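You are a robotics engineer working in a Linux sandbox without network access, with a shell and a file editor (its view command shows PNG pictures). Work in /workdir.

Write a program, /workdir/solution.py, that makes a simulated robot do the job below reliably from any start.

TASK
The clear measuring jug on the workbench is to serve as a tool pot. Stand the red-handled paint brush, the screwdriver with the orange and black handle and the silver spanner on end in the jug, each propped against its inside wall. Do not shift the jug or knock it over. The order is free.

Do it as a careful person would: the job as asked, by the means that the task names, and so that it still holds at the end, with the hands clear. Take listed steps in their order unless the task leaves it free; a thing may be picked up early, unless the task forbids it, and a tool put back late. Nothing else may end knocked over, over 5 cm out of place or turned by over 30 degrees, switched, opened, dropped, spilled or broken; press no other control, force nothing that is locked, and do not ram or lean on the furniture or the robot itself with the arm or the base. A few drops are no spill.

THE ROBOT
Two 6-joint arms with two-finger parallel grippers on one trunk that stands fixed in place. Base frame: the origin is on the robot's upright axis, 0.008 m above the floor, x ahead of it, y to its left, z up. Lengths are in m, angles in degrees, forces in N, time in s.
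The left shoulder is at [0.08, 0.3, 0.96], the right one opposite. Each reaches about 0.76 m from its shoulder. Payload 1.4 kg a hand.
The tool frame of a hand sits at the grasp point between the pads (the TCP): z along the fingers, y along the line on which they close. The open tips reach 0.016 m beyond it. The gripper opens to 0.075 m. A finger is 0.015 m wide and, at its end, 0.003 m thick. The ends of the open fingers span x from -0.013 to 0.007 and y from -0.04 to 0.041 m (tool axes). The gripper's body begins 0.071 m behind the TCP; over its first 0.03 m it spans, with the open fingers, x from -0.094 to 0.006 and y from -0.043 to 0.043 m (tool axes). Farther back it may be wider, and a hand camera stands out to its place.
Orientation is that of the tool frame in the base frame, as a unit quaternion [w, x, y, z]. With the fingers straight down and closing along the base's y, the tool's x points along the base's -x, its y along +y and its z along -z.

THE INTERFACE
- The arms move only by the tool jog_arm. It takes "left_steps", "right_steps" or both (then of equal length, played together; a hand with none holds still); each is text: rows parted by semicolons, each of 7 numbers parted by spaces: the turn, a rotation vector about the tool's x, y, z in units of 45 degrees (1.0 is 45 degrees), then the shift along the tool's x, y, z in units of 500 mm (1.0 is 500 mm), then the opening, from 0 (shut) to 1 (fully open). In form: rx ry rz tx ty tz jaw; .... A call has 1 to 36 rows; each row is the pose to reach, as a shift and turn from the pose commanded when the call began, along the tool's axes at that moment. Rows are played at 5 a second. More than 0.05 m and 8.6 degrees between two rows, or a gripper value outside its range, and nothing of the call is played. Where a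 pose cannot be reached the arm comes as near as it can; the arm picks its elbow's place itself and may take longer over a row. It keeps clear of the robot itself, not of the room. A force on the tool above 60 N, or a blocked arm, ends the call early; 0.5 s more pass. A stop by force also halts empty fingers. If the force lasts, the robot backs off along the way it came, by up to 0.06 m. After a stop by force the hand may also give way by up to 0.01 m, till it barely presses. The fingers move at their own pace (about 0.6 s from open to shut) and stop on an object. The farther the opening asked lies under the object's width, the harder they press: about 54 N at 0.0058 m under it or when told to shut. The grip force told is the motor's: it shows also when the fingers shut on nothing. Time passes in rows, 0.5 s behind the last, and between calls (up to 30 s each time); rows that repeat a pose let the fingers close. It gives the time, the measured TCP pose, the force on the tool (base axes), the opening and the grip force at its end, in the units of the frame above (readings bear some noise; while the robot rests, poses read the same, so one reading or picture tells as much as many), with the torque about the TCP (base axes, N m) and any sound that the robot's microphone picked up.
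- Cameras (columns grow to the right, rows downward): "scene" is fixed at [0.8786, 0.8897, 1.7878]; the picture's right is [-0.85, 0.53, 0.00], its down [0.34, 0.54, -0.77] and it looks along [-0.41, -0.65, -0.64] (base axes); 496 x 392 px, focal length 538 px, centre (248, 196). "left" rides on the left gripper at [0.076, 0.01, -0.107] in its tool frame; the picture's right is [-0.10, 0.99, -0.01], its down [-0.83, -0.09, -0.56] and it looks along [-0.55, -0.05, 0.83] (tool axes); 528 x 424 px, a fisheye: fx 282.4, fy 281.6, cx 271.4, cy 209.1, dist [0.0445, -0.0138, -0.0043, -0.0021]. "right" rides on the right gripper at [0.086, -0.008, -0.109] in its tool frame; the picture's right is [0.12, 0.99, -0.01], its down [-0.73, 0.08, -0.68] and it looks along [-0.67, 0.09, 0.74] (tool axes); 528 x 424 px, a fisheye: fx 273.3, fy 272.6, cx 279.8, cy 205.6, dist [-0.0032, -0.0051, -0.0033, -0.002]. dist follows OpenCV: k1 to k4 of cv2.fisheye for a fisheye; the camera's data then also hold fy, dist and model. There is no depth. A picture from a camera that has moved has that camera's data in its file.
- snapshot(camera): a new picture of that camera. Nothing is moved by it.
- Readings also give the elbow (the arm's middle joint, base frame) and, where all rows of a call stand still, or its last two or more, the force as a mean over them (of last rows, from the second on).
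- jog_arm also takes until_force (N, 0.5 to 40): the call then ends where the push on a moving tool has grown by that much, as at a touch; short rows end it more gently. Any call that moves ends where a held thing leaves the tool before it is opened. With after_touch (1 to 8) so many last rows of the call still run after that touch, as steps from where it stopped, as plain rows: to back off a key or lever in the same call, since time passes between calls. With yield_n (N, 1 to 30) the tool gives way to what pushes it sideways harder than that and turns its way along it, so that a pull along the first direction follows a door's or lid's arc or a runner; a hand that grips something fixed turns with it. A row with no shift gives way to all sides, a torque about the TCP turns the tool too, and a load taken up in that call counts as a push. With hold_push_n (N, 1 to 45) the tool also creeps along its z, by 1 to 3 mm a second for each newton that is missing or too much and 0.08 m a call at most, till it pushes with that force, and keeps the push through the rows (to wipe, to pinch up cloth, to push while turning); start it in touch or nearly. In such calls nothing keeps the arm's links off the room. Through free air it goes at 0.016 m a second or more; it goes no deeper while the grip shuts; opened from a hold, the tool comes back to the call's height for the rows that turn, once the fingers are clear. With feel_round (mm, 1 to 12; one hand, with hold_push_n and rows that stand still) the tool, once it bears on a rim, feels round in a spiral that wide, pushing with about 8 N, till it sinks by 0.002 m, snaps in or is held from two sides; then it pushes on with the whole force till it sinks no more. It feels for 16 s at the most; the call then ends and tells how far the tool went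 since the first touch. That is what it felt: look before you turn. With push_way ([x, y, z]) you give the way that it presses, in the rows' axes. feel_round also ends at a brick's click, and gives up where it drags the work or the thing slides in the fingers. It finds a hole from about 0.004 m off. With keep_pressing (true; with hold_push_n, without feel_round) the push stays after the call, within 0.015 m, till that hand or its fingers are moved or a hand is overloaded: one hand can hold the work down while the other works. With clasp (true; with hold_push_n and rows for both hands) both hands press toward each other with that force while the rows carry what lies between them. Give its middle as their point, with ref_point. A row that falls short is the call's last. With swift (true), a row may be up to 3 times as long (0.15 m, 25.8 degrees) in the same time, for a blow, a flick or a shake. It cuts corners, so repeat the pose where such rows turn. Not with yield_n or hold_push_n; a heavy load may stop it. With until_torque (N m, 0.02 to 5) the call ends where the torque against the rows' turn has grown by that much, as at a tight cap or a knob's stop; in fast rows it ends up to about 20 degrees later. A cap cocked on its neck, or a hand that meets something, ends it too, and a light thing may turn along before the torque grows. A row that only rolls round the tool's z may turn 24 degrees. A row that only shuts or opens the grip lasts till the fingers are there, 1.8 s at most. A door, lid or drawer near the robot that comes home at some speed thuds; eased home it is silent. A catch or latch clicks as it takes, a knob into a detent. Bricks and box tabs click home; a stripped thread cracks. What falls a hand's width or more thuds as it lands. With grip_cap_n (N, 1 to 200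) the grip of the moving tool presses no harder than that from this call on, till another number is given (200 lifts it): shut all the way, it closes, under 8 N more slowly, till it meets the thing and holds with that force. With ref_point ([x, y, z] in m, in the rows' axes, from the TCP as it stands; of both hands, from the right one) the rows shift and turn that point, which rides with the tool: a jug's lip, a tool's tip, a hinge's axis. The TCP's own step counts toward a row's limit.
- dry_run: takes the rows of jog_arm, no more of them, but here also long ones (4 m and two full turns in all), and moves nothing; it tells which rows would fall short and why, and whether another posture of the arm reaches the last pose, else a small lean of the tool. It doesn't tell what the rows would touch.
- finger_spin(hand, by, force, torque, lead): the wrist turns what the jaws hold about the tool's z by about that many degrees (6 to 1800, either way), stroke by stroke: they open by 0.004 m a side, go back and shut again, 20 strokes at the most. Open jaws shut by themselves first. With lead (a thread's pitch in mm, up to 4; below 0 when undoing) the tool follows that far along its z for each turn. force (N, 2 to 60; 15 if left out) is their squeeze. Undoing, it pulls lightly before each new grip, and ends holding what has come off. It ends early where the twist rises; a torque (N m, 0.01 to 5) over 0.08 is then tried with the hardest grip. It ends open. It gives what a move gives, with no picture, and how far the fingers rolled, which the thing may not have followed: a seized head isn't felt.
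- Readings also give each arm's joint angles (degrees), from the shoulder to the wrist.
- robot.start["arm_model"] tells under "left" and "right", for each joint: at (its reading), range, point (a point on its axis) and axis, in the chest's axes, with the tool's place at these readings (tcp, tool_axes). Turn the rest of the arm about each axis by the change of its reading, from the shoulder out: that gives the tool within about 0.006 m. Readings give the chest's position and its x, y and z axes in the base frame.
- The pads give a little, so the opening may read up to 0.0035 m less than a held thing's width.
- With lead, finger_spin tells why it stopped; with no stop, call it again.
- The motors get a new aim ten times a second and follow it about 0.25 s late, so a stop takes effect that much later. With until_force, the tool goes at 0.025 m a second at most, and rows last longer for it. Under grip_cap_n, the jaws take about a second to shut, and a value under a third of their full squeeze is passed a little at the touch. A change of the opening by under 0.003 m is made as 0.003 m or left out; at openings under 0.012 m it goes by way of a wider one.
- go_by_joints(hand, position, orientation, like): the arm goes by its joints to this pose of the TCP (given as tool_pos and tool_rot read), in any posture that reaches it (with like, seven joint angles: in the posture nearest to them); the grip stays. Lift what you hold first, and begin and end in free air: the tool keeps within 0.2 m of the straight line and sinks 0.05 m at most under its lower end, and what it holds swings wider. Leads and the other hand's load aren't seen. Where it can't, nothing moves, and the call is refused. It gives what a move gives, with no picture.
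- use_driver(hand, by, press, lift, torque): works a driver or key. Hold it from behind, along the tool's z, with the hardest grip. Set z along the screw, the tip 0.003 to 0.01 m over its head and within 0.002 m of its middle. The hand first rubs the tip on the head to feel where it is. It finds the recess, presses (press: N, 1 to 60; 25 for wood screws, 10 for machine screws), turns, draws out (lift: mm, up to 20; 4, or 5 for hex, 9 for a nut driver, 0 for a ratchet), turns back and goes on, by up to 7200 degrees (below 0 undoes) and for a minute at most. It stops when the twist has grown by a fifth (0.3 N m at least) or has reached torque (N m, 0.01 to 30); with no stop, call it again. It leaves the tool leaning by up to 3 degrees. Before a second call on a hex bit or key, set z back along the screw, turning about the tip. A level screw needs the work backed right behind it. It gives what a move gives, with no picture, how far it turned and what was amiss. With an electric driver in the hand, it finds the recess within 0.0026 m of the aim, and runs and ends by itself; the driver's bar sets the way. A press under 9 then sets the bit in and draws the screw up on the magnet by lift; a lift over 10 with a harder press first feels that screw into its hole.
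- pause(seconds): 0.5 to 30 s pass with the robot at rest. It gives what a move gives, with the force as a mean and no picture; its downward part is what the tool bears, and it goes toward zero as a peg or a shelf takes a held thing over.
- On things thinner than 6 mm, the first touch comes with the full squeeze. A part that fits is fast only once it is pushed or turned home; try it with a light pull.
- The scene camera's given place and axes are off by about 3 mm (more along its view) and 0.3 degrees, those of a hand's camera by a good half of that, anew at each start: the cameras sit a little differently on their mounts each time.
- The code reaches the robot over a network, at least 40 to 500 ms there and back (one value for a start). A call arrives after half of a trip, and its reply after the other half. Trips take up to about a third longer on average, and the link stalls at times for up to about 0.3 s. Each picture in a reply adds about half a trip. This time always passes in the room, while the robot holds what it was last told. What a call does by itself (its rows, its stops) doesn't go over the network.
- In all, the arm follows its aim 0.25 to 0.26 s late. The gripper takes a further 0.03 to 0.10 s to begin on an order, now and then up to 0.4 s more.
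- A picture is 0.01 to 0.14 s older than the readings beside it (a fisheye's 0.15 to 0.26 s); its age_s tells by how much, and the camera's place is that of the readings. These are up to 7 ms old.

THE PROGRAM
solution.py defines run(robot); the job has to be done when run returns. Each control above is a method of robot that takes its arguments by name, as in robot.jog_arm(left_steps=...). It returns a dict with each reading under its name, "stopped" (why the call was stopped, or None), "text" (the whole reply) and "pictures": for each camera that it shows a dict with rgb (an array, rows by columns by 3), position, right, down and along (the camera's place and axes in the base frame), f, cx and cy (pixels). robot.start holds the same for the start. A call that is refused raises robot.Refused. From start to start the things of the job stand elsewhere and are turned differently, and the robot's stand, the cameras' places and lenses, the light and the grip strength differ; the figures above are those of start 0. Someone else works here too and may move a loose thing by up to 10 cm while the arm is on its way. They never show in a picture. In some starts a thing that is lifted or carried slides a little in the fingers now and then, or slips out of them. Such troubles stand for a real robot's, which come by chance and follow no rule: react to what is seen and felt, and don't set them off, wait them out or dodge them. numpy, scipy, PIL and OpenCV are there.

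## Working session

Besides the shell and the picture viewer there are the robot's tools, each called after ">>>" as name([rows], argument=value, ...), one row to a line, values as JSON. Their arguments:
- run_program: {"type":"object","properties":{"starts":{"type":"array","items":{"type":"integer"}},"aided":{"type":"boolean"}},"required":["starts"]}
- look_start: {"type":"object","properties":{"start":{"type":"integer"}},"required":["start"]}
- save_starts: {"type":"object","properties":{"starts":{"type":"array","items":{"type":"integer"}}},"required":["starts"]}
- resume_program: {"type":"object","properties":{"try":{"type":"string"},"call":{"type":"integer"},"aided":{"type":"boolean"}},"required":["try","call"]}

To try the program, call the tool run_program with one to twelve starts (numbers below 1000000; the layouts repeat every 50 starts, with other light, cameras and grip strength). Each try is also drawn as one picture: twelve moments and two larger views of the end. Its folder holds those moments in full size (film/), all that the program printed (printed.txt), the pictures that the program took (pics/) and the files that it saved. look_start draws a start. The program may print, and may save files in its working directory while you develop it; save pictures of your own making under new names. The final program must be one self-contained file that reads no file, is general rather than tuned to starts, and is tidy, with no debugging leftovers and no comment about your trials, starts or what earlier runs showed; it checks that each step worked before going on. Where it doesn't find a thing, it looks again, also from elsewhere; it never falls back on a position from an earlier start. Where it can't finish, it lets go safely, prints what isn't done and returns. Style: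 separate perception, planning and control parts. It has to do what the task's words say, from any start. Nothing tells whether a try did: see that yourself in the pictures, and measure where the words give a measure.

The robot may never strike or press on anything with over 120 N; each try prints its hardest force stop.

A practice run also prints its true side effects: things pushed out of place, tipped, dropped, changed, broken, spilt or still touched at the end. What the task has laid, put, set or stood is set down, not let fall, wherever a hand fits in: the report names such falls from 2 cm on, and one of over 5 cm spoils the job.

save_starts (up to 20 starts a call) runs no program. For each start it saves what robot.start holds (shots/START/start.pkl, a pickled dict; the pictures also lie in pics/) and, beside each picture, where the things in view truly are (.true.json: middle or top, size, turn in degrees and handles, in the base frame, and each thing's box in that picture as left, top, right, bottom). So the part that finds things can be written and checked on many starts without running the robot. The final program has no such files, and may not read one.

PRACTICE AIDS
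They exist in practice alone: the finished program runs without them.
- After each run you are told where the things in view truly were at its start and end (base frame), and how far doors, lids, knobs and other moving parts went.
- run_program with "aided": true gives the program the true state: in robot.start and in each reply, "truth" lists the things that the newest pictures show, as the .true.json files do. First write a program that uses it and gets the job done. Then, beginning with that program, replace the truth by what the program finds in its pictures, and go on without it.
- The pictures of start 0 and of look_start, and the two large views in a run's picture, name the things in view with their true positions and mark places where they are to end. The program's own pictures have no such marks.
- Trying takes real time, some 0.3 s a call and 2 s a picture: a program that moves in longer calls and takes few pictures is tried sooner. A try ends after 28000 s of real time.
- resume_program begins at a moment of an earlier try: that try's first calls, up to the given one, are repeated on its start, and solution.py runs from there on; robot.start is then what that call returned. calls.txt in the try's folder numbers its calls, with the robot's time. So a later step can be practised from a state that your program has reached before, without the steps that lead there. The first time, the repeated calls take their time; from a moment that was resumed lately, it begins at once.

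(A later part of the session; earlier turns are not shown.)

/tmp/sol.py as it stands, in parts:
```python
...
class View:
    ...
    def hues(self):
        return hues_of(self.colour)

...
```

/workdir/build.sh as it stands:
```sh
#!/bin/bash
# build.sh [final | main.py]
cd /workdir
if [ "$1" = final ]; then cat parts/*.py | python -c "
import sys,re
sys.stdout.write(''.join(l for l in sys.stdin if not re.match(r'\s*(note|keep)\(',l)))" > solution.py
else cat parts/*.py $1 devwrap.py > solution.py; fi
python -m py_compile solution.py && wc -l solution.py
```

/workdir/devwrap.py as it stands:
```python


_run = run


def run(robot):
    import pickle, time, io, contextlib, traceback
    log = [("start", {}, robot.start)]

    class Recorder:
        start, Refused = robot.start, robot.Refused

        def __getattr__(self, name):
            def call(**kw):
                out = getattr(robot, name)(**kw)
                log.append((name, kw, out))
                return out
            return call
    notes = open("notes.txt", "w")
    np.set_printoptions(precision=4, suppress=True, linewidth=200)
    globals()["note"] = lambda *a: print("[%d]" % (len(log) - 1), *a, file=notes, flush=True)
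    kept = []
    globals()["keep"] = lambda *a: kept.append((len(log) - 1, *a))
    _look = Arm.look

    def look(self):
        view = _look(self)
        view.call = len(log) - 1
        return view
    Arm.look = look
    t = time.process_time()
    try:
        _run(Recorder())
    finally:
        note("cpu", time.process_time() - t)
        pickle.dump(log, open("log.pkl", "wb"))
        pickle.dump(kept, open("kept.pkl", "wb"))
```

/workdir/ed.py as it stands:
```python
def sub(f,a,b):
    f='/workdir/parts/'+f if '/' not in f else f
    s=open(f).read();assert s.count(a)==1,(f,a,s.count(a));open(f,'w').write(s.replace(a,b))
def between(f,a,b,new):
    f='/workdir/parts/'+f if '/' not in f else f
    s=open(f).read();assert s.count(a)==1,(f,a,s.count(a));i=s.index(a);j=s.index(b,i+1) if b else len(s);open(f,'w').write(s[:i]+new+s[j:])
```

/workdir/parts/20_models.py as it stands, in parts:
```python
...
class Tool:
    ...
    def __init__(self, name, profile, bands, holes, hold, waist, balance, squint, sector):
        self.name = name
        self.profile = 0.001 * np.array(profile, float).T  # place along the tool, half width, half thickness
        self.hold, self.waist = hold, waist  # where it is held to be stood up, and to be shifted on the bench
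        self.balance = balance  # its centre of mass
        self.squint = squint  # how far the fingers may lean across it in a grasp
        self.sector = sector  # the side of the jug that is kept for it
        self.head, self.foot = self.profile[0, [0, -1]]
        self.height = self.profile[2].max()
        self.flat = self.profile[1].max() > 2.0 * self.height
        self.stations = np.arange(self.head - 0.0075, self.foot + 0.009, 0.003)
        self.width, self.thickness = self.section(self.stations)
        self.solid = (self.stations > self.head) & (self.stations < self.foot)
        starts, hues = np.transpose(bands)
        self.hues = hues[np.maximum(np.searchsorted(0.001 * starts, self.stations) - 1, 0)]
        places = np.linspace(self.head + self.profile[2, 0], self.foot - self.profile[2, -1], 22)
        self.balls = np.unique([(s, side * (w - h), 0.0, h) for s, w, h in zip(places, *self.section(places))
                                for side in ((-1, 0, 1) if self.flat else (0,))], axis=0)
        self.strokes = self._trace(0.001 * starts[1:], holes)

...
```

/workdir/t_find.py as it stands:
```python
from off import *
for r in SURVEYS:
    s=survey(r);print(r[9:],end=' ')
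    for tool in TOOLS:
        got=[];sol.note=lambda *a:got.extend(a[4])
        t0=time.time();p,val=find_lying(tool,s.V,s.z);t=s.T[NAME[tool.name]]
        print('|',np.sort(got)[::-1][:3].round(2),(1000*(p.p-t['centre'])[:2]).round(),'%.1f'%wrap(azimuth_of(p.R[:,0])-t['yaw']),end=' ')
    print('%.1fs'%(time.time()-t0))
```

```bash
cd /workdir && python - <<'E'
from ed import *
sub('20_models.py','self.hues = hues[np.max','self.hues = hues.astype(int)[np.max')
E
python t_find.py; ./build.sh
```

```text
start3 | [ 0.63  0.19 -0.04] [10. -3.] 0.2 | [ 0.94  0.1  -0.04] [13. -4.] -0.1 | [0.57 0.43 0.19] [7. 4.] 0.1 1.0s
start4 | [0.61 0.24 0.03] [-1. -1.] 1.2 | [0.91 0.1  0.04] [1. 5.] 0.8 | [0.74 0.49 0.11] [-7.  6.] -0.1 0.9s
start7 | [ 0.72  0.17 -0.04] [-13.  -6.] -2.6 | [0.9  0.11 0.01] [-14. -14.] -1.2 | [0.81 0.57 0.08] [-3. -8.] -0.7 1.0s
start9 | [0.59 0.22 0.16] [-6. -5.] -2.5 | [1.05 0.1  0.05] [ -8. -15.] -1.8 | [0.82 0.52 0.15] [ 10. -11.] -2.2 1.0s
start13 | [0.79 0.2  0.01] [-6. -5.] -2.2 | [0.95 0.08 0.08] [ -4. -16.] -1.7 | [0.77 0.52 0.13] [ 6. -5.] -1.8 1.0s
start18 | [0.76 0.21 0.06] [-7.  1.] -1.4 | [0.94 0.1  0.05] [-6. -4.] -0.0 | [0.59 0.47 0.13] [-5.  3.] -0.1 0.9s
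start21 | [0.63 0.27 0.05] [1. 9.] -1.6 | [0.89 0.13 0.08] [ 3. 14.] 1.7 | [0.83 0.67 0.13] [-6. 17.] 0.5 1.0s
start23 | [0.62 0.2  0.01] [  4. -12.] -1.7 | [0.85 0.09 0.03] [  2. -20.] -1.6 | [0.76 0.54 0.05] [ 20. -15.] -2.8 1.0s
start26 | [0.72 0.23 0.1 ] [-5. -3.] -1.9 | [0.9  0.21 0.16] [ -4. -10.] -1.0 | [0.65 0.47 0.03] [-2. -4.] -0.6 1.0s
start27 | [0.66 0.2  0.08] [-20.  -3.] -0.4 | [0.95 0.08 0.05] [-21.  -7.] -0.2 | [0.59 0.42 0.16] [-17.   1.] -2.0 0.9s
start32 | [0.74 0.2  0.08] [-1.  5.] -0.7 | [0.99 0.15 0.05] [-2.  9.] 0.9 | [0.81 0.56 0.17] [-9.  9.] 0.5 0.9s
start36 | [ 0.79  0.21 -0.02] [13.  2.] -1.8 | [0.81 0.09 0.07] [16. -5.] -0.8 | [0.67 0.54 0.12] [15.  2.] 0.1 0.9s
1507 solution.py
```

```bash
cd /workdir && ./build.sh && ls runs | tail -4
```

```text
1507 solution.py
006_start9
007_start3
008_start4
008_start9
```

>>> run_program(starts=[0,1,2,5,6,7,8,10], aided=true)

```text
start 0: the program ran to its end; ended at 323 s after 186 calls; force stops 0; side effects: none; picture: runs/009_start0/film.png
truly, at the start (base frame, m): paint brush middle [0.533, -0.199, 0.86], turned -105.0 degrees; measuring jug middle [0.491, 0.026, 0.924], turned -90.0 degrees; cross screwdriver middle [0.434, -0.258, 0.867], turned 83.0 degrees; spanner middle [0.47, 0.278, 0.855], turned 68.0 degrees; thick screw middle [0.595, 0.274, 0.854], turned -2.0 degrees; thick screw middle [0.599, 0.322, 0.854], turned 2.0 degrees; middle workbench drawer middle [0.636, 0.307, 0.711], slid to 0.0 (shut 0.0, open 0.515); right started screw middle [0.644, 0.498, 0.908], slid to 0.0 (shut 0.0, open 0.022); bench battery charger middle [0.715, 0.191, 0.876], turned -79.0 degrees; pine block middle [0.642, -0.339, 0.873], turned -40.0 degrees; middle started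 screw middle [0.64, 0.568, 0.908], slid to 0.0 (shut 0.0, open 0.022); sanding block middle [0.683, 0.074, 0.866], turned 3.0 degrees; driver chuck middle [0.728, 0.332, 1.041], turned to 0.0 degrees (shut 0.0, open 360.0); bench charger plug middle [0.685, 0.01, 0.858], turned -83.0 degrees; left started screw middle [0.637, 0.638, 0.908], slid to 0.0 (shut 0.0, open 0.022); driver trigger middle [0.794, 0.347, 0.997], slid to -0.0 (shut 0.0, open 0.007)
truly, at the end (base frame, m): paint brush middle [0.467, 0.004, 0.964], turned 54.0 degrees; measuring jug middle [0.491, 0.026, 0.924], turned -90.0 degrees; cross screwdriver middle [0.515, 0.04, 0.955], turned -173.0 degrees; spanner middle [0.473, 0.068, 0.938], turned -55.0 degrees; thick screw middle [0.595, 0.274, 0.854], turned -2.0 degrees; thick screw middle [0.599, 0.322, 0.854], turned 2.0 degrees; driver chuck middle [0.728, 0.332, 1.041], turned to 0.0 degrees (shut 0.0, open 360.0); steel plate middle [0.694, -0.128, 0.855], turned -95.0 degrees; pine block middle [0.642, -0.339, 0.873], turned -40.0 degrees; bench battery charger middle [0.715, 0.191, 0.876], turned -79.0 degrees; bench charger plug middle [0.685, 0.01, 0.858], turned -83.0 degrees; sanding block middle [0.683, 0.074, 0.866], turned 3.0 degrees; driver trigger middle [0.794, 0.347, 0.997], slid to -0.0 (shut 0.0, open 0.007); thick screw middle [0.677, 0.402, 0.854], turned -106.0 degrees; right started screw middle [0.644, 0.498, 0.908], slid to 0.0 (shut 0.0, open 0.022); cordless driver middle [0.815, 0.352, 0.981], turned 103.0 degrees
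truly, parts that move: middle workbench drawer slides from 0 (shut) to 515 (open) mm: 0 at the start, 0 to 0 on the way, 0 at the end; right started screw slides from 0 (shut) to 22 (open) mm: 0 at the start, 0 to 0 on the way, 0 at the end; middle started screw slides from 0 (shut) to 22 (open) mm: 0 at the start, 0 to 0 on the way, 0 at the end; driver chuck turns from 0 (shut) to 360 (open) degrees: 0 at the start, 0 to 0 on the way, 0 at the end; left started screw slides from 0 (shut) to 22 (open) mm: 0 at the start, 0 to 0 on the way, 0 at the end; driver trigger slides from 0 (shut) to 7 (open) mm: -0 at the start, -0 to -0 on the way, -0 at the end; right workbench drawer slides from 0 (shut) to 515 (open) mm: 0 at the start, 0 to 0 on the way, 0 at the end; driver pack gauge button slides from 0 (shut) to 2 (open) mm: -0 at the start, -0 to -0 on the way, -0 at the end
All three tools stand in the jug

start 1: the program ran to its end; ended at 310 s after 213 calls; force stops 0; side effects: none; picture: runs/009_start1/film.png
truly, at the start (base frame, m): paint brush middle [0.59, -0.159, 0.871], turned -100.0 degrees; measuring jug middle [0.487, 0.106, 0.936], turned 178.0 degrees; cross screwdriver middle [0.457, -0.257, 0.878], turned -101.0 degrees; spanner middle [0.526, 0.275, 0.867], turned -143.0 degrees; thick screw middle [0.647, 0.284, 0.866], turned 33.0 degrees; thick screw middle [0.665, 0.371, 0.866], turned -54.0 degrees; pine block middle [0.673, -0.333, 0.885], turned -140.0 degrees; middle workbench drawer middle [0.682, 0.333, 0.723], slid to 0.0 (shut 0.0, open 0.515); thick screw middle [0.713, 0.413, 0.866], turned -52.0 degrees; steel plate middle [0.706, -0.12, 0.867], turned -100.0 degrees; right started screw middle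 [0.691, 0.524, 0.92], slid to 0.0 (shut 0.0, open 0.022); bench battery charger middle [0.759, 0.216, 0.888], turned -80.0 degrees; right workbench drawer middle [0.698, -0.13, 0.723], slid to 0.0 (shut 0.0, open 0.515); sanding block middle [0.726, 0.1, 0.878], turned 2.0 degrees; middle started screw middle [0.688, 0.594, 0.92], slid to 0.0 (shut 0.0, open 0.022); bench charger plug middle [0.742, 0.047, 0.87], turned -89.0 degrees
truly, at the end (base frame, m): paint brush middle [0.485, 0.068, 0.975], turned 60.0 degrees; measuring jug middle [0.487, 0.106, 0.936], turned 178.0 degrees; cross screwdriver middle [0.533, 0.107, 0.965], turned 178.0 degrees; spanner middle [0.476, 0.133, 0.951], turned -43.0 degrees; steel plate middle [0.706, -0.12, 0.867], turned -100.0 degrees; thick screw middle [0.647, 0.284, 0.866], turned 33.0 degrees; bench charger plug middle [0.742, 0.047, 0.87], turned -89.0 degrees; pine block middle [0.673, -0.333, 0.885], turned -140.0 degrees; sanding block middle [0.726, 0.1, 0.878], turned 2.0 degrees; thick screw middle [0.665, 0.371, 0.866], turned -54.0 degrees
truly, parts that move: middle workbench drawer slides from 0 (shut) to 515 (open) mm: 0 at the start, 0 to 0 on the way, 0 at the end; right started screw slides from 0 (shut) to 22 (open) mm: 0 at the start, 0 to 0 on the way, 0 at the end; right workbench drawer slides from 0 (shut) to 515 (open) mm: 0 at the start, 0 to 0 on the way, 0 at the end; middle started screw slides from 0 (shut) to 22 (open) mm: 0 at the start, 0 to 0 on the way, 0 at the end; driver chuck turns from 0 (shut) to 360 (open) degrees: 0 at the start, 0 to 0 on the way, 0 at the end; driver trigger slides from 0 (shut) to 7 (open) mm: -0 at the start, -0 to -0 on the way, -0 at the end; left started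 screw slides from 0 (shut) to 22 (open) mm: 0 at the start, 0 to 0 on the way, 0 at the end; driver pack gauge button slides from 0 (shut) to 2 (open) mm: -0 at the start, -0 to -0 on the way, -0 at the end
All three tools stand in the jug

start 2: the program ran to its end; ended at 275 s after 197 calls; force stops 0; side effects: none; picture: runs/009_start2/film.png
truly, at the start (base frame, m): paint brush middle [0.554, -0.225, 0.871], turned 134.0 degrees; measuring jug middle [0.424, 0.073, 0.936], turned 118.0 degrees; cross screwdriver middle [0.422, -0.174, 0.878], turned -101.0 degrees; spanner middle [0.44, 0.236, 0.867], turned -169.0 degrees; thick screw middle [0.562, 0.402, 0.866], turned -62.0 degrees; thick screw middle [0.615, 0.366, 0.866], turned 24.0 degrees; thick screw middle [0.645, 0.295, 0.866], turned -16.0 degrees; middle workbench drawer middle [0.62, 0.315, 0.723], slid to 0.0 (shut 0.0, open 0.515); right started screw middle [0.622, 0.505, 0.92], slid to 0.0 (shut 0.0, open 0.022); bench battery charger middle [0.702, 0.201, 0.888], turned -78.0 degrees; sanding block middle [0.659, 0.089, 0.878], turned -9.0 degrees; driver chuck middle [0.702, 0.348, 1.053], turned to 0.0 degrees (shut 0.0, open 360.0); middle started screw middle [0.617, 0.575, 0.92], slid to 0.0 (shut 0.0, open 0.022); steel plate middle [0.665, -0.14, 0.867], turned -83.0 degrees; driver battery pack middle [0.789, 0.347, 0.883], turned 89.0 degrees; driver trigger middle [0.77, 0.347, 1.009], slid to -0.0 (shut 0.0, open 0.007)
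truly, at the end (base frame, m): paint brush middle [0.439, 0.034, 0.964], turned 93.0 degrees; measuring jug middle [0.423, 0.074, 0.936], turned 119.0 degrees; cross screwdriver middle [0.437, 0.059, 0.955], turned 155.0 degrees; spanner middle [0.414, 0.071, 0.943], turned 49.0 degrees; steel plate middle [0.665, -0.14, 0.867], turned -83.0 degrees; bench charger plug middle [0.69, 0.014, 0.87], turned -89.0 degrees; thick screw middle [0.562, 0.402, 0.866], turned -62.0 degrees; sanding block middle [0.659, 0.089, 0.878], turned -9.0 degrees; thick screw middle [0.645, 0.295, 0.866], turned -16.0 degrees; driver chuck middle [0.702, 0.348, 1.053], turned to 0.0 degrees (shut 0.0, open 360.0)
truly, parts that move: middle workbench drawer slides from 0 (shut) to 515 (open) mm: 0 at the start, 0 to 0 on the way, 0 at the end; right started screw slides from 0 (shut) to 22 (open) mm: 0 at the start, 0 to 0 on the way, 0 at the end; driver chuck turns from 0 (shut) to 360 (open) degrees: 0 at the start, 0 to 0 on the way, 0 at the end; middle started screw slides from 0 (shut) to 22 (open) mm: 0 at the start, 0 to 0 on the way, 0 at the end; driver trigger slides from 0 (shut) to 7 (open) mm: -0 at the start, -0 to -0 on the way, -0 at the end; driver pack gauge button slides from 0 (shut) to 2 (open) mm: -0 at the start, -0 to -0 on the way, -0 at the end; bench grinder switch turns from -7 (shut) to 7 (open) degrees: -7 at the start, -7 to -7 on the way, -7 at the end; bench grinder wheels turns from 0 (shut) to 180 (open) degrees: 0 at the start, 0 to 0 on the way, 0 at the end
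All three tools stand in the jug

start 5: the program ran to its end; ended at 340 s after 241 calls; force stops 0; side effects: none; picture: runs/009_start5/film.png
truly, at the start (base frame, m): paint brush middle [0.54, -0.341, 0.859], turned 90.0 degrees; measuring jug middle [0.46, -0.037, 0.923], turned -142.0 degrees; cross screwdriver middle [0.459, -0.266, 0.866], turned -91.0 degrees; spanner middle [0.496, 0.136, 0.854], turned 155.0 degrees; thick screw middle [0.586, 0.238, 0.853], turned -70.0 degrees; thick screw middle [0.592, 0.331, 0.853], turned -92.0 degrees; thick screw middle [0.626, 0.176, 0.853], turned 81.0 degrees; middle workbench drawer middle [0.655, 0.233, 0.71], slid to 0.0 (shut 0.0, open 0.515); middle started screw middle [0.659, 0.493, 0.907], slid to 0.0 (shut 0.0, open 0.022); left started screw middle [0.656, 0.563, 0.907], slid to 0.0 (shut 0.0, open 0.022); bench battery charger middle [0.733, 0.117, 0.875], turned -79.0 degrees; driver chuck middle [0.757, 0.272, 1.04], turned to 0.0 degrees (shut 0.0, open 360.0); sanding block middle [0.686, 0.006, 0.865], turned -5.0 degrees; pine block middle [0.672, -0.465, 0.872], turned -123.0 degrees; dark steel offcut middle [0.813, 0.43, 0.854], turned -94.0 degrees; driver trigger middle [0.825, 0.278, 0.996], slid to -0.0 (shut 0.0, open 0.007)
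truly, at the end (base frame, m): paint brush middle [0.48, -0.054, 0.953], turned 87.0 degrees; measuring jug middle [0.46, -0.037, 0.923], turned -142.0 degrees; cross screwdriver middle [0.476, -0.018, 0.945], turned -174.0 degrees; spanner middle [0.447, -0.023, 0.931], turned 69.0 degrees; thick screw middle [0.586, 0.238, 0.853], turned -70.0 degrees; thick screw middle [0.626, 0.176, 0.853], turned 81.0 degrees; steel plate middle [0.673, -0.236, 0.854], turned -101.0 degrees; sanding block middle [0.686, 0.006, 0.865], turned -5.0 degrees; driver chuck middle [0.757, 0.272, 1.04], turned to 0.0 degrees (shut 0.0, open 360.0); bench battery charger middle [0.733, 0.117, 0.875], turned -79.0 degrees
truly, parts that move: middle workbench drawer slides from 0 (shut) to 515 (open) mm: 0 at the start, 0 to 0 on the way, 0 at the end; middle started screw slides from 0 (shut) to 22 (open) mm: 0 at the start, 0 to 0 on the way, 0 at the end; left started screw slides from 0 (shut) to 22 (open) mm: 0 at the start, 0 to 0 on the way, 0 at the end; driver chuck turns from 0 (shut) to 360 (open) degrees: 0 at the start, 0 to 0 on the way, 0 at the end; driver trigger slides from 0 (shut) to 7 (open) mm: -0 at the start, -0 to -0 on the way, -0 at the end; right started screw slides from 0 (shut) to 22 (open) mm: 0 at the start, 0 to 0 on the way, 0 at the end; driver pack gauge button slides from 0 (shut) to 2 (open) mm: -0 at the start, -0 to -0 on the way, -0 at the end; bench grinder switch turns from -7 (shut) to 7 (open) degrees: -7 at the start, -7 to -7 on the way, -7 at the end
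spanner: there is no way into the jug as it is held
All three tools stand in the jug

start 6: the program ran to its end; ended at 446 s after 312 calls; force stops 0; side effects: none; picture: runs/009_start6/film.png
truly, at the start (base frame, m): paint brush middle [0.59, -0.276, 0.874], turned 106.0 degrees; measuring jug middle [0.519, 0.062, 0.938], turned -69.0 degrees; cross screwdriver middle [0.458, -0.214, 0.881], turned 135.0 degrees; spanner middle [0.51, 0.247, 0.87], turned -164.0 degrees; thick screw middle [0.596, 0.381, 0.869], turned -46.0 degrees; thick screw middle [0.662, 0.296, 0.869], turned 10.0 degrees; thick screw middle [0.648, 0.401, 0.869], turned -70.0 degrees; middle workbench drawer middle [0.621, 0.333, 0.726], slid to 0.0 (shut 0.0, open 0.515); right started screw middle [0.618, 0.524, 0.922], slid to 0.0 (shut 0.0, open 0.022); pine block middle [0.717, -0.322, 0.888], turned -93.0 degrees; bench battery charger middle [0.706, 0.221, 0.891], turned -76.0 degrees; steel plate middle [0.676, -0.131, 0.87], turned -89.0 degrees; sanding block middle [0.68, 0.103, 0.881], turned 6.0 degrees; right workbench drawer middle [0.667, -0.128, 0.726], slid to 0.0 (shut 0.0, open 0.515); middle started screw middle [0.611, 0.593, 0.922], slid to 0.0 (shut 0.0, open 0.022); driver chuck middle [0.737, 0.328, 1.056], turned to 0.0 degrees (shut 0.0, open 360.0)
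truly, at the end (base frame, m): paint brush middle [0.495, 0.038, 0.978], turned 56.0 degrees; measuring jug middle [0.519, 0.062, 0.938], turned -69.0 degrees; cross screwdriver middle [0.537, 0.075, 0.969], turned -166.0 degrees; spanner middle [0.498, 0.109, 0.952], turned -64.0 degrees; steel plate middle [0.676, -0.131, 0.87], turned -89.0 degrees; bench charger plug middle [0.721, 0.016, 0.873], turned -86.0 degrees; sanding block middle [0.68, 0.103, 0.881], turned 6.0 degrees; thick screw middle [0.662, 0.296, 0.869], turned 10.0 degrees; pine block middle [0.717, -0.322, 0.888], turned -93.0 degrees; driver chuck middle [0.737, 0.328, 1.056], turned to 0.0 degrees (shut 0.0, open 360.0); bench battery charger middle [0.706, 0.221, 0.891], turned -76.0 degrees; sponge middle [0.819, -0.029, 0.882]
truly, parts that move: middle workbench drawer slides from 0 (shut) to 515 (open) mm: 0 at the start, 0 to 0 on the way, 0 at the end; right started screw slides from 0 (shut) to 22 (open) mm: 0 at the start, 0 to 0 on the way, 0 at the end; right workbench drawer slides from 0 (shut) to 515 (open) mm: 0 at the start, 0 to 0 on the way, 0 at the end; middle started screw slides from 0 (shut) to 22 (open) mm: 0 at the start, 0 to 0 on the way, 0 at the end; driver chuck turns from 0 (shut) to 360 (open) degrees: 0 at the start, 0 to 0 on the way, 0 at the end; driver trigger slides from 0 (shut) to 7 (open) mm: -0 at the start, -0 to -0 on the way, -0 at the end; left started screw slides from 0 (shut) to 22 (open) mm: 0 at the start, 0 to 0 on the way, 0 at the end; driver pack gauge button slides from 0 (shut) to 2 (open) mm: -0 at the start, -0 to -0 on the way, -0 at the end
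paint brush: it is not between the fingers
spanner: the left arm was stopped (stopped in row 6 (left hand): the held thing left the tool; the commanded pose is now the measured one)
All three tools stand in the jug

start 7: the program ran to its end; ended at 256 s after 166 calls; force stops 0; side effects: none; picture: runs/009_start7/film.png
truly, at the start (base frame, m): paint brush middle [0.483, -0.317, 0.865], turned 93.0 degrees; measuring jug middle [0.437, 0.022, 0.929], turned -70.0 degrees; cross screwdriver middle [0.34, -0.305, 0.872], turned -87.0 degrees; spanner middle [0.409, 0.232, 0.86], turned -106.0 degrees; thick screw middle [0.574, 0.32, 0.859], turned -44.0 degrees; thick screw middle [0.606, 0.246, 0.859], turned -19.0 degrees; thick screw middle [0.622, 0.31, 0.859], turned -78.0 degrees; middle workbench drawer middle [0.602, 0.277, 0.716], slid to 0.0 (shut 0.0, open 0.515); right started screw middle [0.619, 0.467, 0.913], slid to 0.0 (shut 0.0, open 0.022); bench battery charger middle [0.674, 0.157, 0.881], turned -82.0 degrees; middle started screw middle [0.619, 0.537, 0.913], slid to 0.0 (shut 0.0, open 0.022); pine block middle [0.594, -0.415, 0.878], turned -112.0 degrees; sanding block middle [0.628, 0.037, 0.871], turned 9.0 degrees; driver chuck middle [0.726, 0.366, 1.046], turned to 0.0 degrees (shut 0.0, open 360.0); left started screw middle [0.619, 0.607, 0.913], slid to 0.0 (shut 0.0, open 0.022); driver battery pack middle [0.782, 0.3, 0.876], turned 41.0 degrees
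truly, at the end (base frame, m): paint brush middle [0.395, 0.016, 0.968], turned 38.0 degrees; measuring jug middle [0.437, 0.022, 0.929], turned -70.0 degrees; cross screwdriver middle [0.457, 0.04, 0.96], turned -172.0 degrees; spanner middle [0.403, 0.074, 0.947], turned -50.0 degrees; steel plate middle [0.593, -0.155, 0.86], turned -93.0 degrees; bench charger plug middle [0.659, -0.039, 0.863], turned -90.0 degrees; sanding block middle [0.628, 0.037, 0.871], turned 9.0 degrees; thick screw middle [0.606, 0.246, 0.859], turned -19.0 degrees; pine block middle [0.594, -0.415, 0.878], turned -112.0 degrees; sponge middle [0.75, -0.114, 0.873]; bench battery charger middle [0.674, 0.157, 0.881], turned -82.0 degrees
truly, parts that move: middle workbench drawer slides from 0 (shut) to 515 (open) mm: 0 at the start, 0 to 0 on the way, 0 at the end; right started screw slides from 0 (shut) to 22 (open) mm: 0 at the start, 0 to 0 on the way, 0 at the end; middle started screw slides from 0 (shut) to 22 (open) mm: 0 at the start, 0 to 0 on the way, 0 at the end; driver chuck turns from 0 (shut) to 360 (open) degrees: 0 at the start, 0 to 0 on the way, 0 at the end; left started screw slides from 0 (shut) to 22 (open) mm: 0 at the start, 0 to 0 on the way, 0 at the end; driver trigger slides from 0 (shut) to 7 (open) mm: -0 at the start, -0 to -0 on the way, -0 at the end; driver pack gauge button slides from 0 (shut) to 2 (open) mm: -0 at the start, -0 to -0 on the way, -0 at the end; bench grinder switch turns from -7 (shut) to 7 (open) degrees: -7 at the start, -7 to -7 on the way, -7 at the end
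All three tools stand in the jug

start 8: the program ran to its end; ended at 252 s after 175 calls; force stops 0; side effects: none; picture: runs/009_start8/film.png
truly, at the start (base frame, m): paint brush middle [0.504, -0.357, 0.865], turned 99.0 degrees; measuring jug middle [0.44, -0.02, 0.929], turned -156.0 degrees; cross screwdriver middle [0.394, -0.216, 0.872], turned 111.0 degrees; spanner middle [0.504, 0.179, 0.86], turned 107.0 degrees; thick screw middle [0.604, 0.288, 0.86], turned -90.0 degrees; thick screw middle [0.577, 0.196, 0.86], turned 36.0 degrees; thick screw middle [0.657, 0.186, 0.86], turned -56.0 degrees; middle started screw middle [0.648, 0.457, 0.913], slid to 0.0 (shut 0.0, open 0.022); middle workbench drawer middle [0.629, 0.197, 0.716], slid to 0.0 (shut 0.0, open 0.515); left started screw middle [0.649, 0.527, 0.913], slid to 0.0 (shut 0.0, open 0.022); driver chuck middle [0.708, 0.212, 1.046], turned to 0.0 degrees (shut 0.0, open 360.0); pine block middle [0.627, -0.465, 0.878], turned -109.0 degrees; bench battery charger middle [0.701, 0.077, 0.881], turned -83.0 degrees; driver trigger middle [0.776, 0.207, 1.002], slid to -0.0 (shut 0.0, open 0.007); driver battery pack middle [0.795, 0.205, 0.876], turned 85.0 degrees; sanding block middle [0.662, -0.038, 0.871], turned -1.0 degrees
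truly, at the end (base frame, m): paint brush middle [0.459, -0.049, 0.962], turned 61.0 degrees; measuring jug middle [0.443, -0.023, 0.929], turned -158.0 degrees; cross screwdriver middle [0.462, -0.006, 0.949], turned -171.0 degrees; spanner middle [0.438, 0.017, 0.945], turned -74.0 degrees; steel plate middle [0.633, -0.256, 0.86], turned -44.0 degrees; thick screw middle [0.577, 0.196, 0.86], turned 36.0 degrees; bench charger plug middle [0.684, -0.119, 0.863], turned -91.0 degrees; sanding block middle [0.662, -0.038, 0.871], turned -1.0 degrees; pine block middle [0.627, -0.465, 0.878], turned -109.0 degrees; driver chuck middle [0.708, 0.212, 1.046], turned to 0.0 degrees (shut 0.0, open 360.0); thick screw middle [0.657, 0.186, 0.86], turned -56.0 degrees
truly, parts that move: middle started screw slides from 0 (shut) to 22 (open) mm: 0 at the start, 0 to 0 on the way, 0 at the end; middle workbench drawer slides from 0 (shut) to 515 (open) mm: 0 at the start, 0 to 0 on the way, 0 at the end; left started screw slides from 0 (shut) to 22 (open) mm: 0 at the start, 0 to 0 on the way, 0 at the end; driver chuck turns from 0 (shut) to 360 (open) degrees: 0 at the start, 0 to 0 on the way, 0 at the end; driver trigger slides from 0 (shut) to 7 (open) mm: -0 at the start, -0 to -0 on the way, -0 at the end; right workbench drawer slides from 0 (shut) to 515 (open) mm: 0 at the start, 0 to 0 on the way, 0 at the end; driver pack gauge button slides from 0 (shut) to 2 (open) mm: -0 at the start, -0 to -0 on the way, -0 at the end; right started screw slides from 0 (shut) to 22 (open) mm: 0 at the start, 0 to 0 on the way, 0 at the end
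All three tools stand in the jug

start 10: the program ran to its end; ended at 407 s after 239 calls; force stops 0; side effects: jug tipped; jug was pushed out of place; paint brush is still touched; picture: runs/009_start10/film.png
truly, at the start (base frame, m): paint brush middle [0.552, -0.242, 0.874], turned -71.0 degrees; measuring jug middle [0.491, 0.043, 0.938], turned 8.0 degrees; cross screwdriver middle [0.435, -0.139, 0.881], turned -89.0 degrees; spanner middle [0.448, 0.321, 0.869], turned -41.0 degrees; thick screw middle [0.603, 0.298, 0.869], turned 28.0 degrees; thick screw middle [0.591, 0.382, 0.869], turned -26.0 degrees; thick screw middle [0.602, 0.44, 0.869], turned -41.0 degrees; pine block middle [0.707, -0.305, 0.888], turned -77.0 degrees; steel plate middle [0.655, -0.117, 0.87], turned -118.0 degrees; bench battery charger middle [0.711, 0.236, 0.891], turned -77.0 degrees; sanding block middle [0.673, 0.121, 0.881], turned 10.0 degrees; right started screw middle [0.629, 0.54, 0.922], slid to 0.0 (shut 0.0, open 0.022); driver chuck middle [0.694, 0.368, 1.056], turned to 0.0 degrees (shut 0.0, open 360.0); middle started screw middle [0.624, 0.61, 0.922], slid to 0.0 (shut 0.0, open 0.022); bench charger plug middle [0.688, 0.033, 0.873], turned -89.0 degrees; driver trigger middle [0.761, 0.38, 1.012], slid to -0.0 (shut 0.0, open 0.007)
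truly, at the end (base frame, m): paint brush middle [0.384, -0.229, 1.106], turned -37.0 degrees; measuring jug middle [0.495, 0.007, 0.914], turned -34.0 degrees; cross screwdriver middle [0.447, -0.041, 0.877], turned 52.0 degrees; spanner middle [0.456, -0.075, 0.889], turned 148.0 degrees; steel plate middle [0.655, -0.117, 0.87], turned -118.0 degrees; thick screw middle [0.603, 0.298, 0.869], turned 28.0 degrees
truly, parts that move: right started screw slides from 0 (shut) to 22 (open) mm: 0 at the start, 0 to 0 on the way, 0 at the end; driver chuck turns from 0 (shut) to 360 (open) degrees: 0 at the start, 0 to 0 on the way, 0 at the end; middle started screw slides from 0 (shut) to 22 (open) mm: 0 at the start, 0 to 0 on the way, 0 at the end; driver trigger slides from 0 (shut) to 7 (open) mm: -0 at the start, -0 to -0 on the way, -0 at the end; middle workbench drawer slides from 0 (shut) to 515 (open) mm: 0 at the start, 0 to 0 on the way, 0 at the end; driver pack gauge button slides from 0 (shut) to 2 (open) mm: -0 at the start, -0 to -0 on the way, -0 at the end; bench grinder switch turns from -7 (shut) to 7 (open) degrees: -7 at the start, -7 to -7 on the way, -7 at the end; right workbench drawer slides from 0 (shut) to 515 (open) mm: 0 at the start, 0 to 0 on the way, 0 at the end
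paint brush: the right arm was stopped (stopped in row 10 (right hand): the held thing left the tool; the commanded pose is now the measured one)
paint brush: it does not show in the hand
spanner: it does not show in the hand
spanner: it was not found
Not standing in the jug: paint brush, spanner
```

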